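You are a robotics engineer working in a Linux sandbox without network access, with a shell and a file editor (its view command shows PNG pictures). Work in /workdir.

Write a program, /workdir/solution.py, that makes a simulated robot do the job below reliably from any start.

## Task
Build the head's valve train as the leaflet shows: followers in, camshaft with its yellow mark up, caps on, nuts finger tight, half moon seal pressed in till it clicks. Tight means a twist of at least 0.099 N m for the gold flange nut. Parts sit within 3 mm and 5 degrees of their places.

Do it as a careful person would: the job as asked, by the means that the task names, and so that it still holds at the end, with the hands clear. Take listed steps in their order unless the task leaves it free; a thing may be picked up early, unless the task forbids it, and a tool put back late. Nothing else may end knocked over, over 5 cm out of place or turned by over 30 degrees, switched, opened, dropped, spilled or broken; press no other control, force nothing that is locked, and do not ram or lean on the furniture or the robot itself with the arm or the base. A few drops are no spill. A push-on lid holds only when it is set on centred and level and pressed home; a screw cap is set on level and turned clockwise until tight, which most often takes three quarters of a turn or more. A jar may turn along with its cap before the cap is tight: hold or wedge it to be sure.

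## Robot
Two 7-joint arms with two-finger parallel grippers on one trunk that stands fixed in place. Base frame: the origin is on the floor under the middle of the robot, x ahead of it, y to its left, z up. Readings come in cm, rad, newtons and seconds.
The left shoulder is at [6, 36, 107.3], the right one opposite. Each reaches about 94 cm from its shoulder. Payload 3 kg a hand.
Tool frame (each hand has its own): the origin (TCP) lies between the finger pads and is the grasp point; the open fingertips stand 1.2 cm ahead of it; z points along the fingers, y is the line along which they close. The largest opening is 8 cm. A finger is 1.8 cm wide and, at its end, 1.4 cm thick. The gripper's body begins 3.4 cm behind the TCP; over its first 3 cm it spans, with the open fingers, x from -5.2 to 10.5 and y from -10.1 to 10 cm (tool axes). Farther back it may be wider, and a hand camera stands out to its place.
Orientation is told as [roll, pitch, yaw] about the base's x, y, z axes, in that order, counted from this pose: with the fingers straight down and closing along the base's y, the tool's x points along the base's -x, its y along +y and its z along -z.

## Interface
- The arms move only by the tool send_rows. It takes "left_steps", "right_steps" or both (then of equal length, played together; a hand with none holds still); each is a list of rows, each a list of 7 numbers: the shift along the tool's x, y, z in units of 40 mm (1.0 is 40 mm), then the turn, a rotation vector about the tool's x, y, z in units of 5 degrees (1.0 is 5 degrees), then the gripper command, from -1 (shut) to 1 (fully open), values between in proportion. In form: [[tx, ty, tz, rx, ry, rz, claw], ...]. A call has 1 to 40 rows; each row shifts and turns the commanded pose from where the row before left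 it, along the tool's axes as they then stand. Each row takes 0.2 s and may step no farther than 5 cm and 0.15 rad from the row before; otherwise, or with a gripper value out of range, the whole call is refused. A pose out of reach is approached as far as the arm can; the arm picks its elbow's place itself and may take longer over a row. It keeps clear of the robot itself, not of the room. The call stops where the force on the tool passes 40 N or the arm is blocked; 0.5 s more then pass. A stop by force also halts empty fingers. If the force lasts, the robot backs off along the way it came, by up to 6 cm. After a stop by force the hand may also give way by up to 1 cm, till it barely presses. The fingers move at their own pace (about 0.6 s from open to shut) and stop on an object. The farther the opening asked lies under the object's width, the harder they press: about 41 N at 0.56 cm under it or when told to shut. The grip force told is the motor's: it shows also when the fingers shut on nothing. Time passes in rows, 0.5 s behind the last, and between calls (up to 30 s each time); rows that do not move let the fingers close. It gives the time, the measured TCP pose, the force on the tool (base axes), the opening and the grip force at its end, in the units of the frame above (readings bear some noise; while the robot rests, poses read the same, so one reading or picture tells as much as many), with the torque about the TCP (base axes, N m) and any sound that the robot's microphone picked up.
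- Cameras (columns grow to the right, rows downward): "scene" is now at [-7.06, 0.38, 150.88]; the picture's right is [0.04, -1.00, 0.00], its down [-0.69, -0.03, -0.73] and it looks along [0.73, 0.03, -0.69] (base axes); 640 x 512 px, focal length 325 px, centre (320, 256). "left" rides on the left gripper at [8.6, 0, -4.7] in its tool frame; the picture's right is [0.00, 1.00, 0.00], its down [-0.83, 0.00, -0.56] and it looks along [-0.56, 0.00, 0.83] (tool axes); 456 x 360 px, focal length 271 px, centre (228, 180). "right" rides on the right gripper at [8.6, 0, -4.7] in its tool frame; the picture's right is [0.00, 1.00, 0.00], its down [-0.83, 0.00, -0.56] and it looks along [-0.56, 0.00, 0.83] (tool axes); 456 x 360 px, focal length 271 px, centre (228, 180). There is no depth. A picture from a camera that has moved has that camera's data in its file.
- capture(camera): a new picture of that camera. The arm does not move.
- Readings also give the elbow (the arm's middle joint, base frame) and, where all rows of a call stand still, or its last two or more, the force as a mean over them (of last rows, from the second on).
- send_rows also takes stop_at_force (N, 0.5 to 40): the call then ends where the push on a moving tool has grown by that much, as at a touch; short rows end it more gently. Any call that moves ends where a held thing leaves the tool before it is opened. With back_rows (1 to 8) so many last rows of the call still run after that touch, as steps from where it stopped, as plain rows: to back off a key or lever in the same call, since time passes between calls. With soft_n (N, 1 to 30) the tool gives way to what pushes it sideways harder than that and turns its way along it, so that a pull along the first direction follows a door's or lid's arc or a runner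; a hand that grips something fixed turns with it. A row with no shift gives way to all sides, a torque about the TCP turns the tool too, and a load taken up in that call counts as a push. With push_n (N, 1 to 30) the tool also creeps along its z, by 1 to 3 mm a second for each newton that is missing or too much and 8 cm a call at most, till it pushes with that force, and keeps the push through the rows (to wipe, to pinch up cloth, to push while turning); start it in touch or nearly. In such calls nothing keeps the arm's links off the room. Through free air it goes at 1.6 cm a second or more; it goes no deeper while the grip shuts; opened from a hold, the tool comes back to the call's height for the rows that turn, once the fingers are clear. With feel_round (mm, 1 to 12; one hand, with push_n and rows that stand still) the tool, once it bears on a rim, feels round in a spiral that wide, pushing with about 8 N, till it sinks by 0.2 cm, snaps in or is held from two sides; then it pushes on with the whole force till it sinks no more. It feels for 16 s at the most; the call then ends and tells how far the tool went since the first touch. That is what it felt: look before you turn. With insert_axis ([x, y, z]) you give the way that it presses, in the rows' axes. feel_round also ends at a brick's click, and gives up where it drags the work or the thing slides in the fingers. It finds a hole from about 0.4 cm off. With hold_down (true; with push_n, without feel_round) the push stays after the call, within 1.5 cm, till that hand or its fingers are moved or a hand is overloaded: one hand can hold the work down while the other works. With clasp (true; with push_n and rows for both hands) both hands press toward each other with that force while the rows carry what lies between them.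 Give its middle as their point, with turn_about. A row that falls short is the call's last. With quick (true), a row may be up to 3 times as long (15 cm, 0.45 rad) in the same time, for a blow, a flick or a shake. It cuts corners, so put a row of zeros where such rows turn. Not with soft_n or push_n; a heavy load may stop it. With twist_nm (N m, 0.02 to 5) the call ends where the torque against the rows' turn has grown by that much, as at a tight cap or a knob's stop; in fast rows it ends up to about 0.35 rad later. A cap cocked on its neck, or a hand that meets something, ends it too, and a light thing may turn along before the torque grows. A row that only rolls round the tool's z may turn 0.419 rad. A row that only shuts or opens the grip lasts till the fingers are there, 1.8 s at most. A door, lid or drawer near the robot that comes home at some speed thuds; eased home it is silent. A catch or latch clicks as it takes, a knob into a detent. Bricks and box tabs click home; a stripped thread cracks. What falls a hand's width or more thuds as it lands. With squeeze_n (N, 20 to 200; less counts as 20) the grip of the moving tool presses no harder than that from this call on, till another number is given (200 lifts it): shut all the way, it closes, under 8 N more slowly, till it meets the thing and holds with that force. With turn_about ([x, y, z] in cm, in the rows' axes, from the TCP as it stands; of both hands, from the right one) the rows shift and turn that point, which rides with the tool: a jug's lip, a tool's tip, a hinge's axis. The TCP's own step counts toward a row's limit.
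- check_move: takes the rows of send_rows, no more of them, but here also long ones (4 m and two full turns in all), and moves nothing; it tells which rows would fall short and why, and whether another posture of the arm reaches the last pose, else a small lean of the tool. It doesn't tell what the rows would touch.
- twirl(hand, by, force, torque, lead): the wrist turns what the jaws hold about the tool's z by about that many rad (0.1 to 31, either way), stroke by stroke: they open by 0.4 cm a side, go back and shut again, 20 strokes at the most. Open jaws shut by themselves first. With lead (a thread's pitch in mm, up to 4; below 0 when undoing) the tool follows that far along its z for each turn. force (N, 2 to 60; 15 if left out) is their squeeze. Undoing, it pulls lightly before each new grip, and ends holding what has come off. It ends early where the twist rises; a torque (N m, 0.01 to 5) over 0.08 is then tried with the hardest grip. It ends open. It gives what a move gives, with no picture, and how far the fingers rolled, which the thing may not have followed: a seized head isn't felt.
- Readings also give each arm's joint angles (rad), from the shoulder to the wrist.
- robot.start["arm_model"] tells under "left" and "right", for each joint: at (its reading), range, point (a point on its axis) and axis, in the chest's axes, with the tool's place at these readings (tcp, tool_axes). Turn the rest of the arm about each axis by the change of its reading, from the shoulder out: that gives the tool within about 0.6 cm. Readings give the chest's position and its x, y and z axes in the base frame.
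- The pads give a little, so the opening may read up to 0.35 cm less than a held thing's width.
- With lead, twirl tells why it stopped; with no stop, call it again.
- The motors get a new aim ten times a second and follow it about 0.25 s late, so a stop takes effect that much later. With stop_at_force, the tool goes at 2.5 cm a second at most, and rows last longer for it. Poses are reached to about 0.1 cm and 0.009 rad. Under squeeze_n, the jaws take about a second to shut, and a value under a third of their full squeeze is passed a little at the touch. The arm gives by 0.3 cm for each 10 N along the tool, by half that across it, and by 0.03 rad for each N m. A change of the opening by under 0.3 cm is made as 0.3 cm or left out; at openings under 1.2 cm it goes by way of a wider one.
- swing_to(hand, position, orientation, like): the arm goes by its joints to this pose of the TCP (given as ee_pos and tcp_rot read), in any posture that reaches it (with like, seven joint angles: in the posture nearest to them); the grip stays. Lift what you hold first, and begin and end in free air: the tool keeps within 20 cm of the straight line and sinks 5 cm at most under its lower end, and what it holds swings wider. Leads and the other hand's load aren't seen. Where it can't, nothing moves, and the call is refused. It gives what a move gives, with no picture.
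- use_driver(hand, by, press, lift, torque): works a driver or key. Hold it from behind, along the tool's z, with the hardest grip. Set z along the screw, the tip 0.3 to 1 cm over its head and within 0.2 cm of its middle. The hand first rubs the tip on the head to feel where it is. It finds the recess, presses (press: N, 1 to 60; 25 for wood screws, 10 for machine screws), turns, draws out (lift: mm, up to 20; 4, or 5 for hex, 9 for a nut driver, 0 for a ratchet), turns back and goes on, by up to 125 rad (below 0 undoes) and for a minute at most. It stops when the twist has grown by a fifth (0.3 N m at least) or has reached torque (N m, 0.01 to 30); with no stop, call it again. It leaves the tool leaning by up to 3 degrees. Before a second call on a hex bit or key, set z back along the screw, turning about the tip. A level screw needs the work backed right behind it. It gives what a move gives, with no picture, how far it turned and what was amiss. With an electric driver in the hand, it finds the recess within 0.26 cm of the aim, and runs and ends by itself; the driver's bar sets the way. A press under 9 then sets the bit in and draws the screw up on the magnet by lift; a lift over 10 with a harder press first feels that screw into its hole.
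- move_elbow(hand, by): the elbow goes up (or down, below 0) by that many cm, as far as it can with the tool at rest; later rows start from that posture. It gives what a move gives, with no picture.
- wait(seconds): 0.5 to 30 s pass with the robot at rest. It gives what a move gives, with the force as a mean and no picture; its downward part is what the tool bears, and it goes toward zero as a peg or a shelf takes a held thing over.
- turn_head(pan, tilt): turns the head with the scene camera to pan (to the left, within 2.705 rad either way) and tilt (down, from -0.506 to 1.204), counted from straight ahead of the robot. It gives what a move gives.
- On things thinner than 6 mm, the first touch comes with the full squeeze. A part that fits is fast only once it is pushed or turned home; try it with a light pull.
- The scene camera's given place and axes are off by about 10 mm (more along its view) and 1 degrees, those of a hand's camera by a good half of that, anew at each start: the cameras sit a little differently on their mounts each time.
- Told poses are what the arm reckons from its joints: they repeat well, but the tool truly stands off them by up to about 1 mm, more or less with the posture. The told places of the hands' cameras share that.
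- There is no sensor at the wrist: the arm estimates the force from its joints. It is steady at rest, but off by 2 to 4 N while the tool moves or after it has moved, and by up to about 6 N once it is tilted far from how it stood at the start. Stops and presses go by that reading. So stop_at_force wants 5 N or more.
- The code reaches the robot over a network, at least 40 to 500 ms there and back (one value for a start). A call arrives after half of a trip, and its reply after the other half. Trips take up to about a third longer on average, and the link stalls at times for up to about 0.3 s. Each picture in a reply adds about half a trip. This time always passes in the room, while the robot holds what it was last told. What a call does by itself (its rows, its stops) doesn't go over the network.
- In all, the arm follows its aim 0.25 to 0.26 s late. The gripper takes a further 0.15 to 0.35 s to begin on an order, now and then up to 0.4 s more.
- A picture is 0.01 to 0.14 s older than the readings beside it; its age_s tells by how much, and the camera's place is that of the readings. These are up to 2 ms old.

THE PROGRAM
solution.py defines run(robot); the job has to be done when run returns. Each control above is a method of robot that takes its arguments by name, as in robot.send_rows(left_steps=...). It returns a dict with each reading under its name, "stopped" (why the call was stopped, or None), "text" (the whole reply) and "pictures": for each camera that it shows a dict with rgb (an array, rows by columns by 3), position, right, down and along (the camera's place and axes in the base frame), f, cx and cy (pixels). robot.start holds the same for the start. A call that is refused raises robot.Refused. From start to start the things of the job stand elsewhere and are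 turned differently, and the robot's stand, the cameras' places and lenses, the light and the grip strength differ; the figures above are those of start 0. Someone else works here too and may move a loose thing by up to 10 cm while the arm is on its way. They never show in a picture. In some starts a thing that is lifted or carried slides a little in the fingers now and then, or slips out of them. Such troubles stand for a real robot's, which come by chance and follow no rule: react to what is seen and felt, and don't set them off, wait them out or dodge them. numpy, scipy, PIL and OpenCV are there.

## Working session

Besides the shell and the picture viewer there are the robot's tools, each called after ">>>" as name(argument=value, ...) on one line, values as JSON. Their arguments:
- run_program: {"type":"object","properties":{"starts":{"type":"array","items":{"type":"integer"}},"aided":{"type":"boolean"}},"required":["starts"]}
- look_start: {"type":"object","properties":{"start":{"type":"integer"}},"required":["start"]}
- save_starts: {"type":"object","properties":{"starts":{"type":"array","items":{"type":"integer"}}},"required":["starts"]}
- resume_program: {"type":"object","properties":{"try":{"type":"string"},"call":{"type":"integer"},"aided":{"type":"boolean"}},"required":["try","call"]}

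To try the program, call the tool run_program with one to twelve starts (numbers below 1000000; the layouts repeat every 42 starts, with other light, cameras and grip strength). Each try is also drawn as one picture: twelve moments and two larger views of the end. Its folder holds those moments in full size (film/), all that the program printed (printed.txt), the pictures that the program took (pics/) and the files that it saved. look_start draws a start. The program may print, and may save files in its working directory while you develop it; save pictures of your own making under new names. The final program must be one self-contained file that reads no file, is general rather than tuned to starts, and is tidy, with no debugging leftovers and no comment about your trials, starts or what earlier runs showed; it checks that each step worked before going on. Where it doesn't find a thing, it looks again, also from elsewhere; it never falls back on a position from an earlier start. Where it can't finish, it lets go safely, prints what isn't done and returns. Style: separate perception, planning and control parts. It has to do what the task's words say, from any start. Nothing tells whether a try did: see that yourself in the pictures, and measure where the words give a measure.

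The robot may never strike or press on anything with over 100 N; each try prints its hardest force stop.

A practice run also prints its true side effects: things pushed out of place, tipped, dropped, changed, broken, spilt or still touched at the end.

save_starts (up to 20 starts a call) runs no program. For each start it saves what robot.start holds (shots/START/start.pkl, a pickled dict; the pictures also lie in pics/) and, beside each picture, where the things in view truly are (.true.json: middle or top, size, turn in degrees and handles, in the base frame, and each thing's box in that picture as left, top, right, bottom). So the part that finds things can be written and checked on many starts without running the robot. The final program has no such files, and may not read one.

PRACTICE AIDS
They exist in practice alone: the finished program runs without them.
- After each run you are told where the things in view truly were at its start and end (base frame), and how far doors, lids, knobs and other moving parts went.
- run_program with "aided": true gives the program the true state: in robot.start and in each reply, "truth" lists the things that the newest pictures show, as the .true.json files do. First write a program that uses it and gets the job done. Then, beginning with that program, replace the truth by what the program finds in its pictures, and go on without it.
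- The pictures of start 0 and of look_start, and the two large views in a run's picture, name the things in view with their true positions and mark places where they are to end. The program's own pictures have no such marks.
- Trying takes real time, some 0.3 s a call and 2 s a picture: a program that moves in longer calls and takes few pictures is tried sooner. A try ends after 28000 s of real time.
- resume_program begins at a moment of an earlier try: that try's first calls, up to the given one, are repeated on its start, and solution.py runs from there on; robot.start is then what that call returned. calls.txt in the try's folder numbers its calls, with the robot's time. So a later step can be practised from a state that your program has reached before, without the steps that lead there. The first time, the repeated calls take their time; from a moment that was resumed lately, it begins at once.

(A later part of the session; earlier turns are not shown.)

>>> run_program(starts=[1,6,7,11,16,18,20,23,25,32,35,38], aided=true)

```text
start 1: the program ran to its end; ended at 1137 s after 322 calls; force stops 0; side effects: none; picture: runs/037_start1/film.png
truly, at the start (base frame, cm): cam follower middle [62.9, 28.1, 74.3], turned -95.0 degrees; cam follower middle [62.4, 21.9, 74.3], turned -95.0 degrees; cam follower middle [68.8, 27.6, 74.3], turned -95.0 degrees; cam follower middle [68.3, 21.4, 74.3], turned -95.0 degrees; cam follower middle [74.8, 27.1, 74.3], turned -95.0 degrees; cam follower middle [74.3, 20.9, 74.3], turned -95.0 degrees; new camshaft middle [64.8, -0.2, 76.2], turned -88.0 degrees; cam cap middle [69.8, -27.8, 73.8], turned 3.0 degrees; cam cap middle [74.4, -27.5, 73.8], turned 3.0 degrees; cam cap middle [79.0, -27.2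, 73.8], turned 3.0 degrees; gold flange nut middle [60.3, -23.8, 73.3], turned -87.0 degrees; gold flange nut middle [60.6, -28.3, 73.3], turned -87.0 degrees; gold flange nut middle [60.9, -32.8, 73.3], turned -87.0 degrees; gold flange nut middle [64.9, -23.6, 73.3], turned -87.0 degrees; gold flange nut middle [65.2, -28.1, 73.3], turned -87.0 degrees; gold flange nut middle [65.5, -32.6, 73.3], turned -87.0 degrees
truly, at the end (base frame, cm): cam follower middle [79.5, -3.7, 81.0], turned -103.0 degrees; cam follower middle [79.5, -13.3, 81.0], turned -75.0 degrees; cam follower middle [79.5, 5.9, 81.0], turned -105.0 degrees; cam follower middle [79.5, -7.9, 81.0], turned 144.0 degrees; cam follower middle [79.5, 11.3, 81.0], turned 128.0 degrees; cam follower middle [79.5, 1.7, 81.0], turned -122.0 degrees; new camshaft middle [64.8, -0.2, 76.2], turned -88.0 degrees; cam cap middle [69.8, -27.8, 73.8], turned 3.0 degrees; cam cap middle [74.4, -27.5, 73.8], turned 3.0 degrees; cam cap middle [79.0, -27.2, 73.8], turned 3.0 degrees; gold flange nut middle [65.5, -32.6, 73.3], turned -87.0 degrees; half moon seal middle [85.5, -26.8, 73.7], turned -87.0 degrees; black boot middle [62.3, -49.5, 74.6], turned -90.0 degrees
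[245] forced drop
[427] forced drop
[605] forced drop
[812] forced drop

start 6: the program ran to its end; ended at 1912 s after 543 calls; force stops 0; side effects: none; picture: runs/037_start6/film.png
truly, at the start (base frame, cm): cam follower middle [71.2, 15.2, 74.3], turned -85.0 degrees; cam follower middle [71.7, 9.1, 74.3], turned -85.0 degrees; cam follower middle [77.1, 15.8, 74.3], turned -85.0 degrees; cam follower middle [77.7, 9.6, 74.3], turned -85.0 degrees; cam follower middle [83.1, 16.3, 74.3], turned -85.0 degrees; cam follower middle [83.7, 10.2, 74.3], turned -85.0 degrees; new camshaft middle [61.7, -11.6, 76.2], turned -89.0 degrees; cam cap middle [72.3, -36.8, 73.8], turned 2.0 degrees; cam cap middle [76.9, -36.6, 73.8], turned 2.0 degrees; cam cap middle [81.5, -36.4, 73.8], turned 2.0 degrees; gold flange nut middle [63.0, -32.6, 73.3], turned -88.0 degrees; gold flange nut middle [63.2, -37.1, 73.3], turned -88.0 degrees; gold flange nut middle [63.3, -41.6, 73.3], turned -88.0 degrees; gold flange nut middle [67.6, -32.5, 73.3], turned -88.0 degrees; gold flange nut middle [67.7, -37.0, 73.3], turned -88.0 degrees; gold flange nut middle [67.9, -41.5, 73.3], turned -88.0 degrees
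truly, at the end (base frame, cm): cam follower middle [79.5, -23.3, 81.0], turned -62.0 degrees; cam follower middle [79.5, -17.9, 81.0], turned 46.0 degrees; cam follower middle [79.5, -13.7, 81.0], turned 164.0 degrees; cam follower middle [79.5, -8.3, 81.0], turned -79.0 degrees; cam follower middle [79.5, -4.1, 81.0], turned -51.0 degrees; cam follower middle [79.5, 1.3, 81.0], turned -102.0 degrees; new camshaft middle [61.7, -11.6, 76.2], turned -89.0 degrees; cam cap middle [72.3, -36.8, 73.8], turned 2.0 degrees; cam cap middle [76.9, -36.6, 73.8], turned 2.0 degrees; cam cap middle [81.5, -36.4, 73.8], turned 2.0 degrees; gold flange nut middle [63.2, -37.1, 73.3], turned -88.0 degrees; gold flange nut middle [63.3, -41.6, 73.3], turned -88.0 degrees; gold flange nut middle [67.6, -32.5, 73.3], turned -88.0 degrees; gold flange nut middle [67.7, -37.0, 73.3], turned -88.0 degrees; gold flange nut middle [67.9, -41.5, 73.3], turned -88.0 degrees; half moon seal middle [88.0, -36.2, 73.7], turned -88.0 degrees
[212] forced drop
[307] forced drop
[770] forced drop
[1282] the part left the fingers
[1501] the part left the fingers
[1850] the left arm was stopped on its way: stopped in row 6 (left hand): the arm was blocked; the commanded pose is now the measured one

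start 7: the program ran to its end; ended at 690 s after 238 calls; force stops 0; side effects: none; picture: runs/037_start7/film.png
truly, at the start (base frame, cm): cam follower middle [64.3, 35.8, 74.3], turned -86.0 degrees; cam follower middle [64.7, 29.6, 74.3], turned -86.0 degrees; cam follower middle [70.3, 36.2, 74.3], turned -86.0 degrees; cam follower middle [70.7, 30.0, 74.3], turned -86.0 degrees; cam follower middle [76.3, 36.6, 74.3], turned -86.0 degrees; cam follower middle [76.7, 30.4, 74.3], turned -86.0 degrees; new camshaft middle [64.1, 7.4, 76.2], turned -87.0 degrees; cam cap middle [68.9, -17.1, 73.8], turned -1.0 degrees; cam cap middle [73.5, -17.2, 73.8], turned -1.0 degrees; cam cap middle [78.1, -17.2, 73.8], turned -1.0 degrees; gold flange nut middle [59.8, -12.5, 73.3], turned -91.0 degrees; gold flange nut middle [59.7, -17.0, 73.3], turned -91.0 degrees; gold flange nut middle [59.7, -21.5, 73.3], turned -91.0 degrees; gold flange nut middle [64.4, -12.6, 73.3], turned -91.0 degrees; gold flange nut middle [64.3, -17.1, 73.3], turned -91.0 degrees; gold flange nut middle [64.3, -21.6, 73.3], turned -91.0 degrees
truly, at the end (base frame, cm): cam follower middle [79.5, 11.7, 81.0], turned -60.0 degrees; cam follower middle [79.5, -3.3, 81.0], turned 22.0 degrees; cam follower middle [79.5, 6.3, 81.0], turned -104.0 degrees; cam follower middle [79.5, 2.1, 81.0], turned -104.0 degrees; cam follower middle [79.5, 15.9, 81.0], turned -121.0 degrees; cam follower middle [79.5, 21.3, 81.0], turned -117.0 degrees; new camshaft middle [64.1, 7.4, 76.2], turned -87.0 degrees; cam cap middle [68.9, -17.1, 73.8], turned -1.0 degrees; cam cap middle [73.5, -17.2, 73.8], turned -1.0 degrees; cam cap middle [78.1, -17.2, 73.8], turned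 -1.0 degrees; half moon seal middle [84.6, -17.3, 73.7], turned -91.0 degrees
[216] forced drop

start 11: the program ran to its end; ended at 1021 s after 346 calls; force stops 0; side effects: none; picture: runs/037_start11/film.png
truly, at the start (base frame, cm): cam follower middle [67.3, 15.8, 74.3], turned -96.0 degrees; cam follower middle [66.6, 9.7, 74.3], turned -96.0 degrees; cam follower middle [73.2, 15.2, 74.3], turned -96.0 degrees; cam follower middle [72.6, 9.0, 74.3], turned -96.0 degrees; cam follower middle [79.2, 14.5, 74.3], turned -96.0 degrees; cam follower middle [78.5, 8.4, 74.3], turned -96.0 degrees; new camshaft middle [63.0, -12.6, 76.2], turned -86.0 degrees; cam cap middle [74.4, -37.3, 73.8], turned 3.0 degrees; cam cap middle [78.9, -37.1, 73.8], turned 3.0 degrees; cam cap middle [83.5, -36.8, 73.8], turned 3.0 degrees; gold flange nut middle [64.9, -33.2, 73.3], turned -87.0 degrees; gold flange nut middle [65.2, -37.7, 73.3], turned -87.0 degrees; gold flange nut middle [65.4, -42.2, 73.3], turned -87.0 degrees; gold flange nut middle [69.5, -33.0, 73.3], turned -87.0 degrees; gold flange nut middle [69.8, -37.5, 73.3], turned -87.0 degrees; gold flange nut middle [70.0, -42.0, 73.3], turned -87.0 degrees
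truly, at the end (base frame, cm): cam follower middle [79.5, -23.3, 81.0], turned -93.0 degrees; cam follower middle [79.5, -17.9, 81.0], turned 176.0 degrees; cam follower middle [79.5, -8.3, 81.0], turned -103.0 degrees; cam follower middle [79.5, -13.7, 81.0], turned 16.0 degrees; cam follower middle [79.5, -4.1, 81.0], turned -60.0 degrees; cam follower middle [79.5, 1.3, 81.0], turned -114.0 degrees; new camshaft middle [63.0, -12.6, 76.2], turned -86.0 degrees; cam cap middle [74.4, -37.3, 73.8], turned 3.0 degrees; cam cap middle [78.9, -37.1, 73.8], turned 3.0 degrees; cam cap middle [83.5, -36.8, 73.8], turned 3.0 degrees; gold flange nut middle [65.2, -37.7, 73.3], turned -87.0 degrees; gold flange nut middle [65.4, -42.2, 73.3], turned -87.0 degrees; gold flange nut middle [69.5, -33.0, 73.3], turned -87.0 degrees; gold flange nut middle [69.8, -37.5, 73.3], turned -87.0 degrees; gold flange nut middle [70.0, -42.0, 73.3], turned -87.0 degrees; half moon seal middle [90.0, -36.5, 73.7], turned -87.0 degrees
[152] forced drop
[289] the follower is not where it was
[576] forced drop
[718] forced drop
[845] forced drop

start 16: the program ran to its end; ended at 1079 s after 259 calls; force stops 0; side effects: none; picture: runs/037_start16/film.png
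truly, at the start (base frame, cm): cam follower middle [57.7, -10.5, 74.3], turned -78.0 degrees; cam follower middle [59.0, -16.6, 74.3], turned -78.0 degrees; cam follower middle [63.6, -9.3, 74.3], turned -78.0 degrees; cam follower middle [64.9, -15.3, 74.3], turned -78.0 degrees; cam follower middle [69.5, -8.0, 74.3], turned -78.0 degrees; cam follower middle [70.7, -14.1, 74.3], turned -78.0 degrees; new camshaft middle [49.5, -37.4, 76.2], turned -95.0 degrees; cam cap middle [56.5, -61.8, 73.8], turned -1.0 degrees; cam cap middle [61.1, -61.8, 73.8], turned -1.0 degrees; cam cap middle [65.7, -61.9, 73.8], turned -1.0 degrees; gold flange nut middle [47.4, -57.1, 73.3], turned -91.0 degrees; gold flange nut middle [47.3, -61.6, 73.3], turned -91.0 degrees; gold flange nut middle [47.2, -66.1, 73.3], turned -91.0 degrees; gold flange nut middle [52.0, -57.2, 73.3], turned -91.0 degrees; gold flange nut middle [51.9, -61.7, 73.3], turned -91.0 degrees; gold flange nut middle [51.8, -66.2, 73.3], turned -91.0 degrees
truly, at the end (base frame, cm): cam follower middle [62.6, -18.6, 74.9], turned -117.0 degrees; cam follower middle [59.0, -16.6, 74.3], turned -78.0 degrees; cam follower middle [63.6, -9.3, 74.3], turned -78.0 degrees; cam follower middle [64.9, -15.3, 74.3], turned -78.0 degrees; cam follower middle [69.5, -8.0, 74.3], turned -78.0 degrees; cam follower middle [70.7, -14.1, 74.3], turned -78.0 degrees; new camshaft middle [49.5, -37.4, 76.2], turned -95.0 degrees; cam cap middle [56.5, -61.8, 73.8], turned -1.0 degrees; cam cap middle [61.1, -61.8, 73.8], turned -1.0 degrees; cam cap middle [65.7, -61.9, 73.8], turned -1.0 degrees; gold flange nut middle [52.0, -57.2, 73.3], turned -91.0 degrees; gold flange nut middle [51.9, -61.7, 73.3], turned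 -91.0 degrees; gold flange nut middle [51.8, -66.2, 73.3], turned -91.0 degrees; half moon seal middle [72.2, -62.0, 73.7], turned -91.0 degrees; red ignition lead middle [62.6, -72.1, 73.8]; blue ignition lead middle [62.6, -75.8, 73.8]
[185] forced drop
[276] forced drop
[381] no way to bring the follower to its place
[440] no way to bring the follower to its place
[1076] STUCK DEV: not recovered
[1076] stopped: DEV: not recovered
[1079] not done: 6 x follower
[1079] not done: 1 x camshaft
[1079] not done: 3 x cap
[1079] not done: 6 x nut
[1079] not done: 1 x seal

start 18: the program ran to its end; ended at 2212 s after 445 calls; force stops 1, the hardest at 40 N; side effects: cam follower on the floor; picture: runs/037_start18/film.png
truly, at the start (base frame, cm): cam follower middle [63.7, 26.9, 74.3], turned -96.0 degrees; cam follower middle [63.1, 20.7, 74.3], turned -96.0 degrees; cam follower middle [69.6, 26.3, 74.3], turned -96.0 degrees; cam follower middle [69.0, 20.1, 74.3], turned -96.0 degrees; cam follower middle [75.6, 25.7, 74.3], turned -96.0 degrees; cam follower middle [75.0, 19.5, 74.3], turned -96.0 degrees; new camshaft middle [62.9, -1.8, 76.2], turned -87.0 degrees; cam cap middle [69.8, -26.4, 73.8], turned -4.0 degrees; cam cap middle [74.4, -26.7, 73.8], turned -4.0 degrees; cam cap middle [79.0, -27.0, 73.8], turned -4.0 degrees; gold flange nut middle [61.0, -21.2, 73.3], turned -94.0 degrees; gold flange nut middle [60.7, -25.7, 73.3], turned -94.0 degrees; gold flange nut middle [60.3, -30.2, 73.3], turned -94.0 degrees; gold flange nut middle [65.6, -21.6, 73.3], turned -94.0 degrees; gold flange nut middle [65.3, -26.1, 73.3], turned -94.0 degrees; gold flange nut middle [64.9, -30.6, 73.3], turned -94.0 degrees
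truly, at the end (base frame, cm): cam follower middle [38.3, 41.6, 1.3], turned -157.0 degrees; cam follower middle [79.5, -13.3, 81.0], turned -50.0 degrees; cam follower middle [69.6, 26.3, 74.3], turned -96.0 degrees; cam follower middle [69.0, 20.1, 74.3], turned -96.0 degrees; cam follower middle [75.6, 25.7, 74.3], turned -96.0 degrees; cam follower middle [75.0, 19.5, 74.3], turned -96.0 degrees; new camshaft middle [62.9, -1.8, 76.2], turned -87.0 degrees; cam cap middle [69.8, -26.4, 73.8], turned -4.0 degrees; cam cap middle [74.4, -26.7, 73.8], turned -4.0 degrees; cam cap middle [79.0, -27.0, 73.8], turned -4.0 degrees; half moon seal middle [85.5, -27.5, 73.7], turned -94.0 degrees; black boot middle [62.3, -49.5, 74.6], turned -90.0 degrees
[291] forced drop
[1151] the fingers did not get the follower properly
[2206] the follower is not in the fingers
[2206] STUCK DEV: cpu
[2206] stopped: DEV: cpu
[2212] not done: 5 x follower
[2212] not done: 1 x camshaft
[2212] not done: 3 x cap
[2212] not done: 6 x nut
[2212] not done: 1 x seal

start 20: the program ran to its end; ended at 1057 s after 342 calls; force stops 0; side effects: none; picture: runs/037_start20/film.png
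truly, at the start (base frame, cm): cam follower middle [72.1, 6.0, 74.3], turned -92.0 degrees; cam follower middle [71.9, -0.2, 74.3], turned -92.0 degrees; cam follower middle [78.1, 5.7, 74.3], turned -92.0 degrees; cam follower middle [77.9, -0.5, 74.3], turned -92.0 degrees; cam follower middle [84.1, 5.5, 74.3], turned -92.0 degrees; cam follower middle [83.9, -0.7, 74.3], turned -92.0 degrees; new camshaft middle [64.7, -20.8, 76.2], turned -95.0 degrees; cam cap middle [73.2, -45.2, 73.8], turned -3.0 degrees; cam cap middle [77.8, -45.4, 73.8], turned -3.0 degrees; cam cap middle [82.4, -45.6, 73.8], turned -3.0 degrees; gold flange nut middle [64.2, -40.3, 73.3], turned -93.0 degrees; gold flange nut middle [64.0, -44.8, 73.3], turned -93.0 degrees; gold flange nut middle [63.8, -49.2, 73.3], turned -93.0 degrees; gold flange nut middle [68.8, -40.5, 73.3], turned -93.0 degrees; gold flange nut middle [68.6, -45.0, 73.3], turned -93.0 degrees; gold flange nut middle [68.4, -49.5, 73.3], turned -93.0 degrees
truly, at the end (base frame, cm): cam follower middle [79.5, -33.3, 81.0], turned -79.0 degrees; cam follower middle [79.5, -18.3, 81.0], turned -120.0 degrees; cam follower middle [79.5, -14.1, 81.0], turned 4.0 degrees; cam follower middle [79.5, -8.7, 81.0], turned -82.0 degrees; new camshaft middle [64.7, -20.8, 76.2], turned -95.0 degrees; cam cap middle [73.2, -45.2, 73.8], turned -3.0 degrees; cam cap middle [77.8, -45.4, 73.8], turned -3.0 degrees; cam cap middle [82.4, -45.6, 73.8], turned -3.0 degrees; gold flange nut middle [64.2, -40.3, 73.3], turned -93.0 degrees; gold flange nut middle [64.0, -44.8, 73.3], turned -93.0 degrees; gold flange nut middle [63.8, -49.2, 73.3], turned -93.0 degrees; gold flange nut middle [68.8, -40.5, 73.3], turned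 -93.0 degrees; gold flange nut middle [68.6, -45.0, 73.3], turned -93.0 degrees; gold flange nut middle [68.4, -49.5, 73.3], turned -93.0 degrees; half moon seal middle [88.9, -45.9, 73.7], turned -93.0 degrees; black boot middle [62.3, -69.5, 74.6], turned -90.0 degrees
[294] forced drop
[477] the part left the fingers

start 23: the program ran to its end; ended at 1015 s after 316 calls; force stops 0; side effects: none; picture: runs/037_start23/film.png
truly, at the start (base frame, cm): cam follower middle [64.8, 26.5, 74.3], turned -91.0 degrees; cam follower middle [64.7, 20.3, 74.3], turned -91.0 degrees; cam follower middle [70.8, 26.4, 74.3], turned -91.0 degrees; cam follower middle [70.7, 20.2, 74.3], turned -91.0 degrees; cam follower middle [76.8, 26.3, 74.3], turned -91.0 degrees; cam follower middle [76.7, 20.1, 74.3], turned -91.0 degrees; new camshaft middle [64.4, 0.2, 76.2], turned -89.0 degrees; cam cap middle [72.7, -26.6, 73.8], turned 4.0 degrees; cam cap middle [77.3, -26.3, 73.8], turned 4.0 degrees; cam cap middle [81.9, -25.9, 73.8], turned 4.0 degrees; gold flange nut middle [63.2, -22.8, 73.3], turned -86.0 degrees; gold flange nut middle [63.6, -27.3, 73.3], turned -86.0 degrees; gold flange nut middle [63.9, -31.8, 73.3], turned -86.0 degrees; gold flange nut middle [67.8, -22.5, 73.3], turned -86.0 degrees; gold flange nut middle [68.2, -27.0, 73.3], turned -86.0 degrees; gold flange nut middle [68.5, -31.5, 73.3], turned -86.0 degrees
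truly, at the end (base frame, cm): cam follower middle [79.5, -7.9, 81.0], turned 140.0 degrees; cam follower middle [79.5, -13.3, 81.0], turned 11.0 degrees; cam follower middle [79.5, 5.9, 81.0], turned -108.0 degrees; cam follower middle [79.5, -3.7, 81.0], turned -65.0 degrees; cam follower middle [79.5, 1.7, 81.0], turned 121.0 degrees; cam follower middle [79.5, 11.3, 81.0], turned -119.0 degrees; new camshaft middle [64.4, 0.2, 76.2], turned -89.0 degrees; cam cap middle [72.7, -26.6, 73.8], turned 4.0 degrees; cam cap middle [77.3, -26.3, 73.8], turned 4.0 degrees; cam cap middle [81.9, -25.9, 73.8], turned 4.0 degrees; gold flange nut middle [63.9, -31.8, 73.3], turned -86.0 degrees; gold flange nut middle [68.5, -31.5, 73.3], turned -86.0 degrees; half moon seal middle [88.4, -25.4, 73.7], turned -86.0 degrees; black boot middle [62.3, -49.5, 74.6], turned -90.0 degrees
[169] forced drop
[336] forced drop
[614] forced drop
[784] forced drop

start 25: the program ran to its end; ended at 1119 s after 361 calls; force stops 0; side effects: none; picture: runs/037_start25/film.png
truly, at the start (base frame, cm): cam follower middle [68.0, 27.9, 74.3], turned -103.0 degrees; cam follower middle [66.7, 21.9, 74.3], turned -103.0 degrees; cam follower middle [73.9, 26.6, 74.3], turned -103.0 degrees; cam follower middle [72.5, 20.6, 74.3], turned -103.0 degrees; cam follower middle [79.7, 25.3, 74.3], turned -103.0 degrees; cam follower middle [78.4, 19.3, 74.3], turned -103.0 degrees; new camshaft middle [62.6, -1.2, 76.2], turned -90.0 degrees; cam cap middle [70.2, -25.9, 73.8], turned 1.0 degrees; cam cap middle [74.7, -25.8, 73.8], turned 1.0 degrees; cam cap middle [79.3, -25.7, 73.8], turned 1.0 degrees; gold flange nut middle [60.9, -21.6, 73.3], turned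 -89.0 degrees; gold flange nut middle [61.0, -26.1, 73.3], turned -89.0 degrees; gold flange nut middle [61.0, -30.6, 73.3], turned -89.0 degrees; gold flange nut middle [65.5, -21.5, 73.3], turned -89.0 degrees; gold flange nut middle [65.6, -26.0, 73.3], turned -89.0 degrees; gold flange nut middle [65.6, -30.5, 73.3], turned -89.0 degrees
truly, at the end (base frame, cm): cam follower middle [79.5, -7.9, 81.0], turned 94.0 degrees; cam follower middle [79.5, -13.3, 81.0], turned -33.0 degrees; cam follower middle [79.5, -3.7, 81.0], turned -84.0 degrees; cam follower middle [79.5, 1.7, 81.0], turned -119.0 degrees; cam follower middle [79.5, 5.9, 81.0], turned -73.0 degrees; cam follower middle [79.5, 11.3, 81.0], turned -128.0 degrees; new camshaft middle [62.6, -1.2, 76.2], turned -90.0 degrees; cam cap middle [70.2, -25.9, 73.8], turned 1.0 degrees; cam cap middle [74.7, -25.8, 73.8], turned 1.0 degrees; cam cap middle [79.3, -25.7, 73.8], turned 1.0 degrees; half moon seal middle [85.8, -25.6, 73.7], turned -89.0 degrees; black boot middle [62.3, -49.5, 74.6], turned -90.0 degrees
[151] forced drop
[244] forced drop
[338] forced drop
[493] forced drop

start 32: the program ran to its end; ended at 2061 s after 471 calls; force stops 0; side effects: cam follower on the floor; picture: runs/037_start32/film.png
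truly, at the start (base frame, cm): cam follower middle [62.7, 27.3, 74.3], turned -94.0 degrees; cam follower middle [62.3, 21.1, 74.3], turned -94.0 degrees; cam follower middle [68.7, 26.9, 74.3], turned -94.0 degrees; cam follower middle [68.3, 20.7, 74.3], turned -94.0 degrees; cam follower middle [74.7, 26.5, 74.3], turned -94.0 degrees; cam follower middle [74.3, 20.4, 74.3], turned -94.0 degrees; new camshaft middle [61.9, 0.0, 76.2], turned -87.0 degrees; cam cap middle [72.4, -28.2, 73.8], turned 0.0 degrees; cam cap middle [77.0, -28.3, 73.8], turned 0.0 degrees; cam cap middle [81.6, -28.3, 73.8], turned 0.0 degrees; gold flange nut middle [63.2, -23.7, 73.3], turned -90.0 degrees; gold flange nut middle [63.2, -28.2, 73.3], turned -90.0 degrees; gold flange nut middle [63.2, -32.7, 73.3], turned -90.0 degrees; gold flange nut middle [67.8, -23.7, 73.3], turned -90.0 degrees; gold flange nut middle [67.8, -28.2, 73.3], turned -90.0 degrees; gold flange nut middle [67.8, -32.7, 73.3], turned -90.0 degrees
truly, at the end (base frame, cm): 
[167] forced drop
[656] forced drop
[1298] forced drop
[2052] STUCK DEV: not recovered
[2052] stopped: DEV: not recovered
[2060] not done: 6 x follower
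[2060] not done: 1 x camshaft
[2060] not done: 3 x cap
[2060] not done: 6 x nut
[2060] not done: 1 x seal

start 35: the program ran to its end; ended at 640 s after 243 calls; force stops 0; side effects: none; picture: runs/037_start35/film.png
truly, at the start (base frame, cm): cam follower middle [60.9, 25.6, 74.3], turned -91.0 degrees; cam follower middle [60.8, 19.4, 74.3], turned -91.0 degrees; cam follower middle [66.9, 25.5, 74.3], turned -91.0 degrees; cam follower middle [66.8, 19.3, 74.3], turned -91.0 degrees; cam follower middle [72.9, 25.4, 74.3], turned -91.0 degrees; cam follower middle [72.8, 19.2, 74.3], turned -91.0 degrees; new camshaft middle [64.3, -1.5, 76.2], turned -92.0 degrees; cam cap middle [72.1, -27.6, 73.8], turned 1.0 degrees; cam cap middle [76.7, -27.5, 73.8], turned 1.0 degrees; cam cap middle [81.3, -27.4, 73.8], turned 1.0 degrees; gold flange nut middle [62.8, -23.3, 73.3], turned -89.0 degrees; gold flange nut middle [62.9, -27.8, 73.3], turned -89.0 degrees; gold flange nut middle [63.0, -32.3, 73.3], turned -89.0 degrees; gold flange nut middle [67.4, -23.2, 73.3], turned -89.0 degrees; gold flange nut middle [67.5, -27.7, 73.3], turned -89.0 degrees; gold flange nut middle [67.6, -32.2, 73.3], turned -89.0 degrees
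truly, at the end (base frame, cm): cam follower middle [79.5, -3.7, 81.0], turned -98.0 degrees; cam follower middle [79.5, -13.3, 81.0], turned -89.0 degrees; cam follower middle [79.5, 1.7, 81.0], turned -88.0 degrees; cam follower middle [79.5, -7.9, 81.0], turned -160.0 degrees; cam follower middle [79.5, 5.9, 81.0], turned -119.0 degrees; cam follower middle [79.5, 11.3, 81.0], turned -150.0 degrees; new camshaft middle [64.3, -1.5, 76.2], turned -92.0 degrees; cam cap middle [72.1, -27.6, 73.8], turned 1.0 degrees; cam cap middle [76.7, -27.5, 73.8], turned 1.0 degrees; cam cap middle [81.3, -27.4, 73.8], turned 1.0 degrees; gold flange nut middle [67.6, -32.2, 73.3], turned -89.0 degrees; half moon seal middle [87.8, -27.3, 73.7], turned -89.0 degrees; black boot middle [62.3, -49.5, 74.6], turned -90.0 degrees
[207] forced drop

start 38: the program ran to its end; ended at 1177 s after 364 calls; force stops 0; side effects: none; picture: runs/037_start38/film.png
truly, at the start (base frame, cm): cam follower middle [62.5, 24.9, 74.3], turned -90.0 degrees; cam follower middle [62.5, 18.7, 74.3], turned -90.0 degrees; cam follower middle [68.5, 24.9, 74.3], turned -90.0 degrees; cam follower middle [68.5, 18.7, 74.3], turned -90.0 degrees; cam follower middle [74.5, 24.9, 74.3], turned -90.0 degrees; cam follower middle [74.5, 18.7, 74.3], turned -90.0 degrees; new camshaft middle [65.1, -1.3, 76.2], turned -91.0 degrees; cam cap middle [71.9, -26.1, 73.8], turned -5.0 degrees; cam cap middle [76.5, -26.5, 73.8], turned -5.0 degrees; cam cap middle [81.1, -26.9, 73.8], turned -5.0 degrees; gold flange nut middle [63.1, -20.8, 73.3], turned -95.0 degrees; gold flange nut middle [62.7, -25.3, 73.3], turned -95.0 degrees; gold flange nut middle [62.3, -29.8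, 73.3], turned -95.0 degrees; gold flange nut middle [67.7, -21.2, 73.3], turned -95.0 degrees; gold flange nut middle [67.3, -25.7, 73.3], turned -95.0 degrees; gold flange nut middle [66.9, -30.2, 73.3], turned -95.0 degrees
truly, at the end (base frame, cm): cam follower middle [79.5, 1.7, 81.0], turned -179.0 degrees; cam follower middle [79.5, -7.9, 81.0], turned -178.0 degrees; cam follower middle [79.5, -3.7, 81.0], turned -85.0 degrees; cam follower middle [79.5, 5.9, 81.0], turned -120.0 degrees; cam follower middle [79.5, 11.3, 81.0], turned -88.0 degrees; new camshaft middle [65.1, -1.3, 76.2], turned -91.0 degrees; cam cap middle [71.9, -26.1, 73.8], turned -5.0 degrees; cam cap middle [76.5, -26.5, 73.8], turned -5.0 degrees; cam cap middle [81.1, -26.9, 73.8], turned -5.0 degrees; half moon seal middle [87.5, -27.5, 73.7], turned -95.0 degrees; black boot middle [62.3, -49.5, 74.6], turned -90.0 degrees
[163] forced drop
[549] forced drop
[642] forced drop
[735] forced drop
```

```bash
cd /workdir/runs; for s in 16 18 32 6; do echo == $s; grep -E "DROP .* from|IDENT.*TRUE \['|NOWAY|PRINT|> move.*last=False|left the tool" 037_start$s/log.txt | grep -v "forced drop\|not done" | sed 's/  */ /g; s/\[ /[/g; s/PRINT //; s/follower//; s/\[[0-9, ]*\] ->/->/' | cut -c1-185 | head -22; done
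```

```text
== 16
[185.4] DROP  from [-6.77 25.49 -9.65] at [-6.78 25.51 6.99]
[224.8] IDENT  [-6.77 25.49 -9.65] -> [-6.79 25.56 -9.82] tilt 0 TRUE ['[-6.84 25.7 -9.85] tilt 0']
[275.6] DROP  from [-6.77 25.54 -9.63] at [-2.74 16.79 7.04]
[381.4] IDENT  [-2.03 18.3 -10.23] -> [-1.85 17.39 -9.23] tilt 84 TRUE ['[-1.87 17.37 -9.16] tilt 96', '[-5.54 19.5 -9.85] tilt 0', '[0.43 20.67 -9.76] tilt 0']
[381.4] NOWAY [(-0.70 16.80 -9.36 | -117.7 7.8 84.3)]
[381.4] no way to bring the  to its place
[439.8] IDENT  [-1.85 17.39 -9.23] -> [-1.83 17.41 -9.2 ] tilt 95 TRUE ['[-1.94 17.49 -9.25] tilt 96']
[439.8] NOWAY [(-2.99 17.99 -9.09 | 63.6 4.6 95.2)]
[439.8] no way to bring the  to its place
[517.9] IDENT  [-1.83 17.41 -9.2 ] -> [-1.78 16.72 -10.53] tilt 90 TRUE ['[-1.94 17.49 -9.25] tilt 96']
[805.2] IDENT  [-0.3 17.06 -10.25] -> [-1.85 16.85 -10.09] tilt 90 TRUE ['[-1.94 17.49 -9.25] tilt 96', '[0.36 20.79 -9.85] tilt 0']
[873.3] IDENT  [-5.86 15.94 -10.22] -> [-7.49 12.8 -9.66] tilt 167 TRUE ['[-5.54 19.5 -9.85] tilt 0', '[-5.47 19.38 -9.76] tilt 0']
[1075.8] STUCK DEV: not recovered
[1075.8] stopped: DEV: not recovered
== 18
[228.1] > move (-15.73 27.91 -10.96 | 7.0 0.0 0.0) Leg[left take(-15.73 27.91 -8.74 | -53.0 5.0 0.0) leave(-16.38 21.76 -8.72 | -60.0 5.0 0.0) last=False w=3.0 cost=2.43]
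[290.7] DROP  from [-16.32 21.73 -9.71] at [-11.15 15.19 6.94]
[986.1] IDENT  [-1.03 -13.55 -0.76] -> [0.03 -12.66 -0.86] tilt 110 TRUE ['[0. -12.22 -3.13] tilt 0']
[1122.4] > move (-2.93 -14.07 -0.22 | -88.8 -10.2 83.9) Leg[right take(-4.96 -14.08 0.67 | 0.1 -25.0 0.0) leave(-12.79 -35.00 -9.48 | 0.0 45.0 0.0) last=False w=3.0 cost=7.66]
[1150.9] the fingers did not get the  properly
[1265.2] IDENT  [-1.13 -13.58 -0.71] -> [-4.22 -13.48 -0.17] tilt 74 TRUE ['[0. -12.22 -3.13] tilt 0']
[1336.7] IDENT  [-1.91 -10.96 -0.7 ] -> [-0.29 -7.41 -2.18] tilt 132 TRUE ['[-0.02 -12.31 -3.07] tilt 0']
[2139.4] > move (-2.94 -13.44 -0.25 | -90.7 -0.0 90.0) Leg[right take(-5.54 -13.78 0.82 | -150.7 50.0 0.0) leave(-13.25 -35.65 -8.55 | 60.0 -20.0 0.0) last=False w=3.0 cost=32.37]
[2206.0] the  is not in the fingers
[2206.0] STUCK DEV: cpu
[2206.0] stopped: DEV: cpu
== 32
[167.3] DROP  from [-17.18 22.09 -9.66] at [-9.97 12.18 6.97]
[282.2] IDENT  [-11.36 9.22 -10.27] -> [-12.92 10.69 -10.93] tilt 180 TRUE ['[-12.84 10.7 -10.77] tilt 180']
[282.2] > move (-12.92 10.69 -9.63 | 11.5 0.0 180.0) Leg[right take(-12.94 10.69 -9.67 | 1.5 -10.0 0.0) leave(-21.03 -25.32 -9.29 | -60.0 40.0 -0.0) last=False w=3.0 cost=27.12]
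[368.1] IDENT  [-21.52 -24.43 -10.17] -> [-23. -22.29 -10.97] tilt 180 TRUE ['[-22.95 -22.4 -10.77] tilt 180']
[368.1] > move (-23.00 -22.29 -9.67 | 5.7 0.0 180.0) Leg[left take(-23.17 -22.34 -10.07 | -164.3 40.0 0.0) leave(-22.09 -27.16 -9.60 | -30.0 -20.0 -0.0) last=False w=3.0 cost=23.75]
[503.1] IDENT  [-21.53 -27.51 -10.31] -> [-22.29 -26.31 -10.72] tilt 90 TRUE ['[-22.26 -26.4 -10.57] tilt 90']
[503.1] > move (-23.39 -25.61 -10.72 | 57.7 0.0 90.0) Leg[right take(-22.80 -25.98 -10.03 | 147.7 -25.0 0.0) leave(-21.50 -31.12 -10.50 | 90.0 40.0 -0.0) last=False w=3.0 cost=11.28]
[604.6] IDENT  [-21.48 -31.98 -10.18] -> [-21.43 -30.8 -10.76] tilt 0 TRUE ['[-21.36 -30.8 -10.77] tilt 0', '[-21.51 -30.72 -10.82] tilt 0']
[656.5] DROP  from [-21.41 -30.81 -10.73] at [-19.4 -29.68 5.68]
[790.5] > move (-22.21 -24.15 -9.69 | 7.0 0.0 180.0) Leg[left take(-22.38 -24.20 -10.09 | -163.0 40.0 0.0) leave(-22.09 -27.16 -9.60 | -30.0 -20.0 -0.0) last=False w=3.0 cost=23.68]
[924.2] IDENT  [-21.45 -27.58 -10.3 ] -> [-22.65 -26.73 -10.71] tilt 90 TRUE ['[-22.56 -26.8 -10.57] tilt 90']
[924.2] > move (-21.53 -27.38 -10.71 | -119.8 0.0 90.0) Leg[left take(-22.72 -26.70 -10.55 | -29.8 -25.0 0.0) leave(-20.61 -19.06 -10.12 | -150.0 40.0 0.0) last=False w=3.0 cost=13.13]
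[1026.3] IDENT  [-20.44 -19.03 -10.22] -> [-21.45 -19.6 -10.98] tilt 180 TRUE ['[-21.58 -19.52 -10.82] tilt 180', '[-21.45 -19.6 -10.77] tilt 180']
[1026.3] > move (-21.45 -19.60 -9.68 | 12.7 0.0 180.0) Leg[left take(-21.61 -19.69 -10.08 | -147.3 40.0 -0.0) leave(-22.09 -26.41 -9.55 | -30.0 -20.0 -0.0) last=False w=3.0 cost=23.81]
[1135.7] IDENT  [-21.48 -26.76 -10.29] -> [-22.05 -25.29 -10.57] tilt 90 TRUE ['[-22.06 -25.3 -10.57] tilt 90']
[1135.7] > move (-23.16 -24.61 -10.57 | 58.8 0.0 90.0) Leg[right take(-21.98 -25.33 -10.40 | 148.8 -25.0 0.0) leave(-21.50 -28.88 -10.12 | 90.0 40.0 -0.0) last=False w=3.0 cost=10.94]
[1242.9] IDENT  [-21.51 -28.96 -10.29] -> [-21.23 -27.65 -10.8 ] tilt 0 TRUE ['[-21.26 -27.7 -10.77] tilt 0']
[1298.1] DROP  from [-21.28 -27.64 -10.72] at [-21.22 -27.59 3.88]
[2052.4] STUCK DEV: not recovered
[2052.4] stopped: DEV: not recovered
== 6
[212.1] DROP  from [-7.75 20.1 -9.65] at [-7.79 20.1 2.87]
[241.0] IDENT  [-7.75 20.1 -9.65] -> [-7.61 20.03 -9.69] tilt 0 TRUE ['[-7.66 19.92 -9.83] tilt 0']
[307.1] DROP  from [-7.68 20.03 -9.65] at [-2.59 6.77 7.41]
[427.1] IDENT  [-0.31 3.26 -0.75] -> [0.11 2.55 -1.9 ] tilt 159 TRUE ['[0.12 2.52 -1.78] tilt 164', '[0.06 2.39 -1.83] tilt 164']
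[427.1] > move (0.39 2.17 -0.68 | -133.2 4.3 159.1) Leg[right take(0.20 2.85 -0.75 | -82.5 -5.0 0.0) leave(-15.86 27.60 -9.31 | 150.0 45.0 0.0) last=False w=3.0 cost=26.81]
[521.9] IDENT  [-15.22 27.27 -10.2 ] -> [-16.25 27.76 -10.6 ] tilt 90 TRUE ['[-16.23 27.66 -10.63] tilt 90']
[521.9] > move (-17.42 28.32 -10.60 | 64.3 0.0 90.0) Leg[left take(-16.18 27.73 -10.44 | 154.3 -25.0 0.0) leave(-17.81 23.14 -10.12 | -120.0 40.0 0.0) last=False w=3.0 cost=8.85]
[607.1] IDENT  [-17.8 23.25 -10.91] -> [-18.17 22.73 -10.68] tilt 0 TRUE ['[-18.24 22.76 -10.78] tilt 0']
[706.0] > move (-2.27 26.75 -10.94 | 7.0 0.0 0.0) Leg[left take(-2.27 26.75 -8.68 | -133.0 8.0 0.0) leave(-14.75 23.00 -9.79 | -70.0 8.0 0.0) last=False w=3.0 cost=2.16]
[769.5] DROP  from [-14.8 22.93 -10.66] at [-12.15 19.83 6.85]
[799.8] IDENT  [-14.8 22.93 -10.66] -> [-13.64 26.12 -9.32] tilt 93 TRUE ['[-13.84 25.05 -10.63] tilt 90']
[863.2] IDENT  [-11.67 24.22 -10.25] -> [-13.86 25.11 -10.52] tilt 90 TRUE ['[-13.83 25.15 -10.58] tilt 90']
[863.2] > move (-12.57 25.22 -10.52 | -85.3 0.0 90.0) Leg[right take(-13.23 25.17 -9.87 | 4.7 -20.0 -0.0) leave(-18.02 29.44 -10.41 | 150.0 40.0 0.0) last=False w=3.0 cost=9.31]
[949.3] > move (-18.46 30.04 -9.65 | 8.2 0.0 180.0) Leg[left take(-18.47 29.86 -10.05 | -91.8 40.0 0.0) leave(-14.41 26.41 -9.55 | 150.0 -20.0 0.0) last=False w=3.0 cost=21.25]
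[1048.9] IDENT  [-14.96 26.78 -10.3 ] -> [-13.53 26.8 -10.62] tilt 90 TRUE ['[-13.53 26.75 -10.63] tilt 90']
[1048.9] > move (-12.38 26.18 -10.62 | -118.5 -0.0 90.0) Leg[right take(-13.10 26.56 -9.92 | 151.5 45.0 0.0) leave(-15.47 22.41 -10.53 | -30.0 -25.0 0.0) last=False w=3.0 cost=7.40]
[1152.9] IDENT  [-14.73 21.99 -10.34] -> [-15.24 22.1 -10.71] tilt 0 TRUE ['[-15.26 22.06 -10.83] tilt 0']
[1269.1] > move (-1.72 20.62 -10.98 | 7.0 0.0 0.0) Leg[left take(-1.72 20.62 -8.72 | -83.0 -8.0 -0.0) leave(-14.75 22.50 -9.79 | -100.0 -8.0 0.0) last=False w=3.0 cost=2.50]
[1282.5] #366 left 14 {} (-2.48 20.70 -3.55 | -83.6 -8.2 0.0) gap 0.0 F [1.4, 0.6, -0.1] | row 4 (left hand): the held thing left the tool; the commanded pose is now the measured one 
[1282.5] the part left the fingers
[1335.8] IDENT  [-1.72 20.62 -9.68] -> [-1.75 20.6 -9.66] tilt 0 TRUE ['[-1.84 20.63 -9.78] tilt 0', '[-1.86 20.5 -9.83] tilt 0']
[1375.3] > move (-1.76 20.62 -10.98 | 8.0 0.0 0.0) Leg[left take(-1.76 20.62 -8.72 | -92.0 -8.0 0.0) leave(-14.75 22.50 -9.79 | -100.0 -8.0 0.0) last=False w=3.0 cost=2.52]
```

```bash
cd /workdir; ls; wc -l dev/src/*.py; cat dev/build.sh; ls runs | tail -30
```

```text
dev
pics
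runs
shots
solution.py
start0
summ.py
view
   161 dev/src/a_geometry.py
   169 dev/src/b_things.py
   121 dev/src/c_perception.py
   318 dev/src/d_finding.py
   532 dev/src/e_planning.py
   153 dev/src/f_control.py
   692 dev/src/g_job.py
  2146 total
#!/bin/bash
# usage: build.sh [final | extra.py ...]
cd /workdir
if [ "$1" = final ]; then cat dev/src/*.py > solution.py; else cat dev/src/*.py dev/debug.py "$@" > solution.py; fi
python -c "import ast;ast.parse(open('/workdir/solution.py').read())" && wc -l solution.py
035_start26
035_start27
035_start30
035_start4
035_start8
035_start9
036_start10
036_start13
036_start15
036_start19
036_start22
036_start24
036_start26
036_start29
036_start31
036_start33
036_start4
036_start8
037_start1
037_start11
037_start16
037_start18
037_start20
037_start23
037_start25
037_start32
037_start35
037_start38
037_start6
037_start7
```

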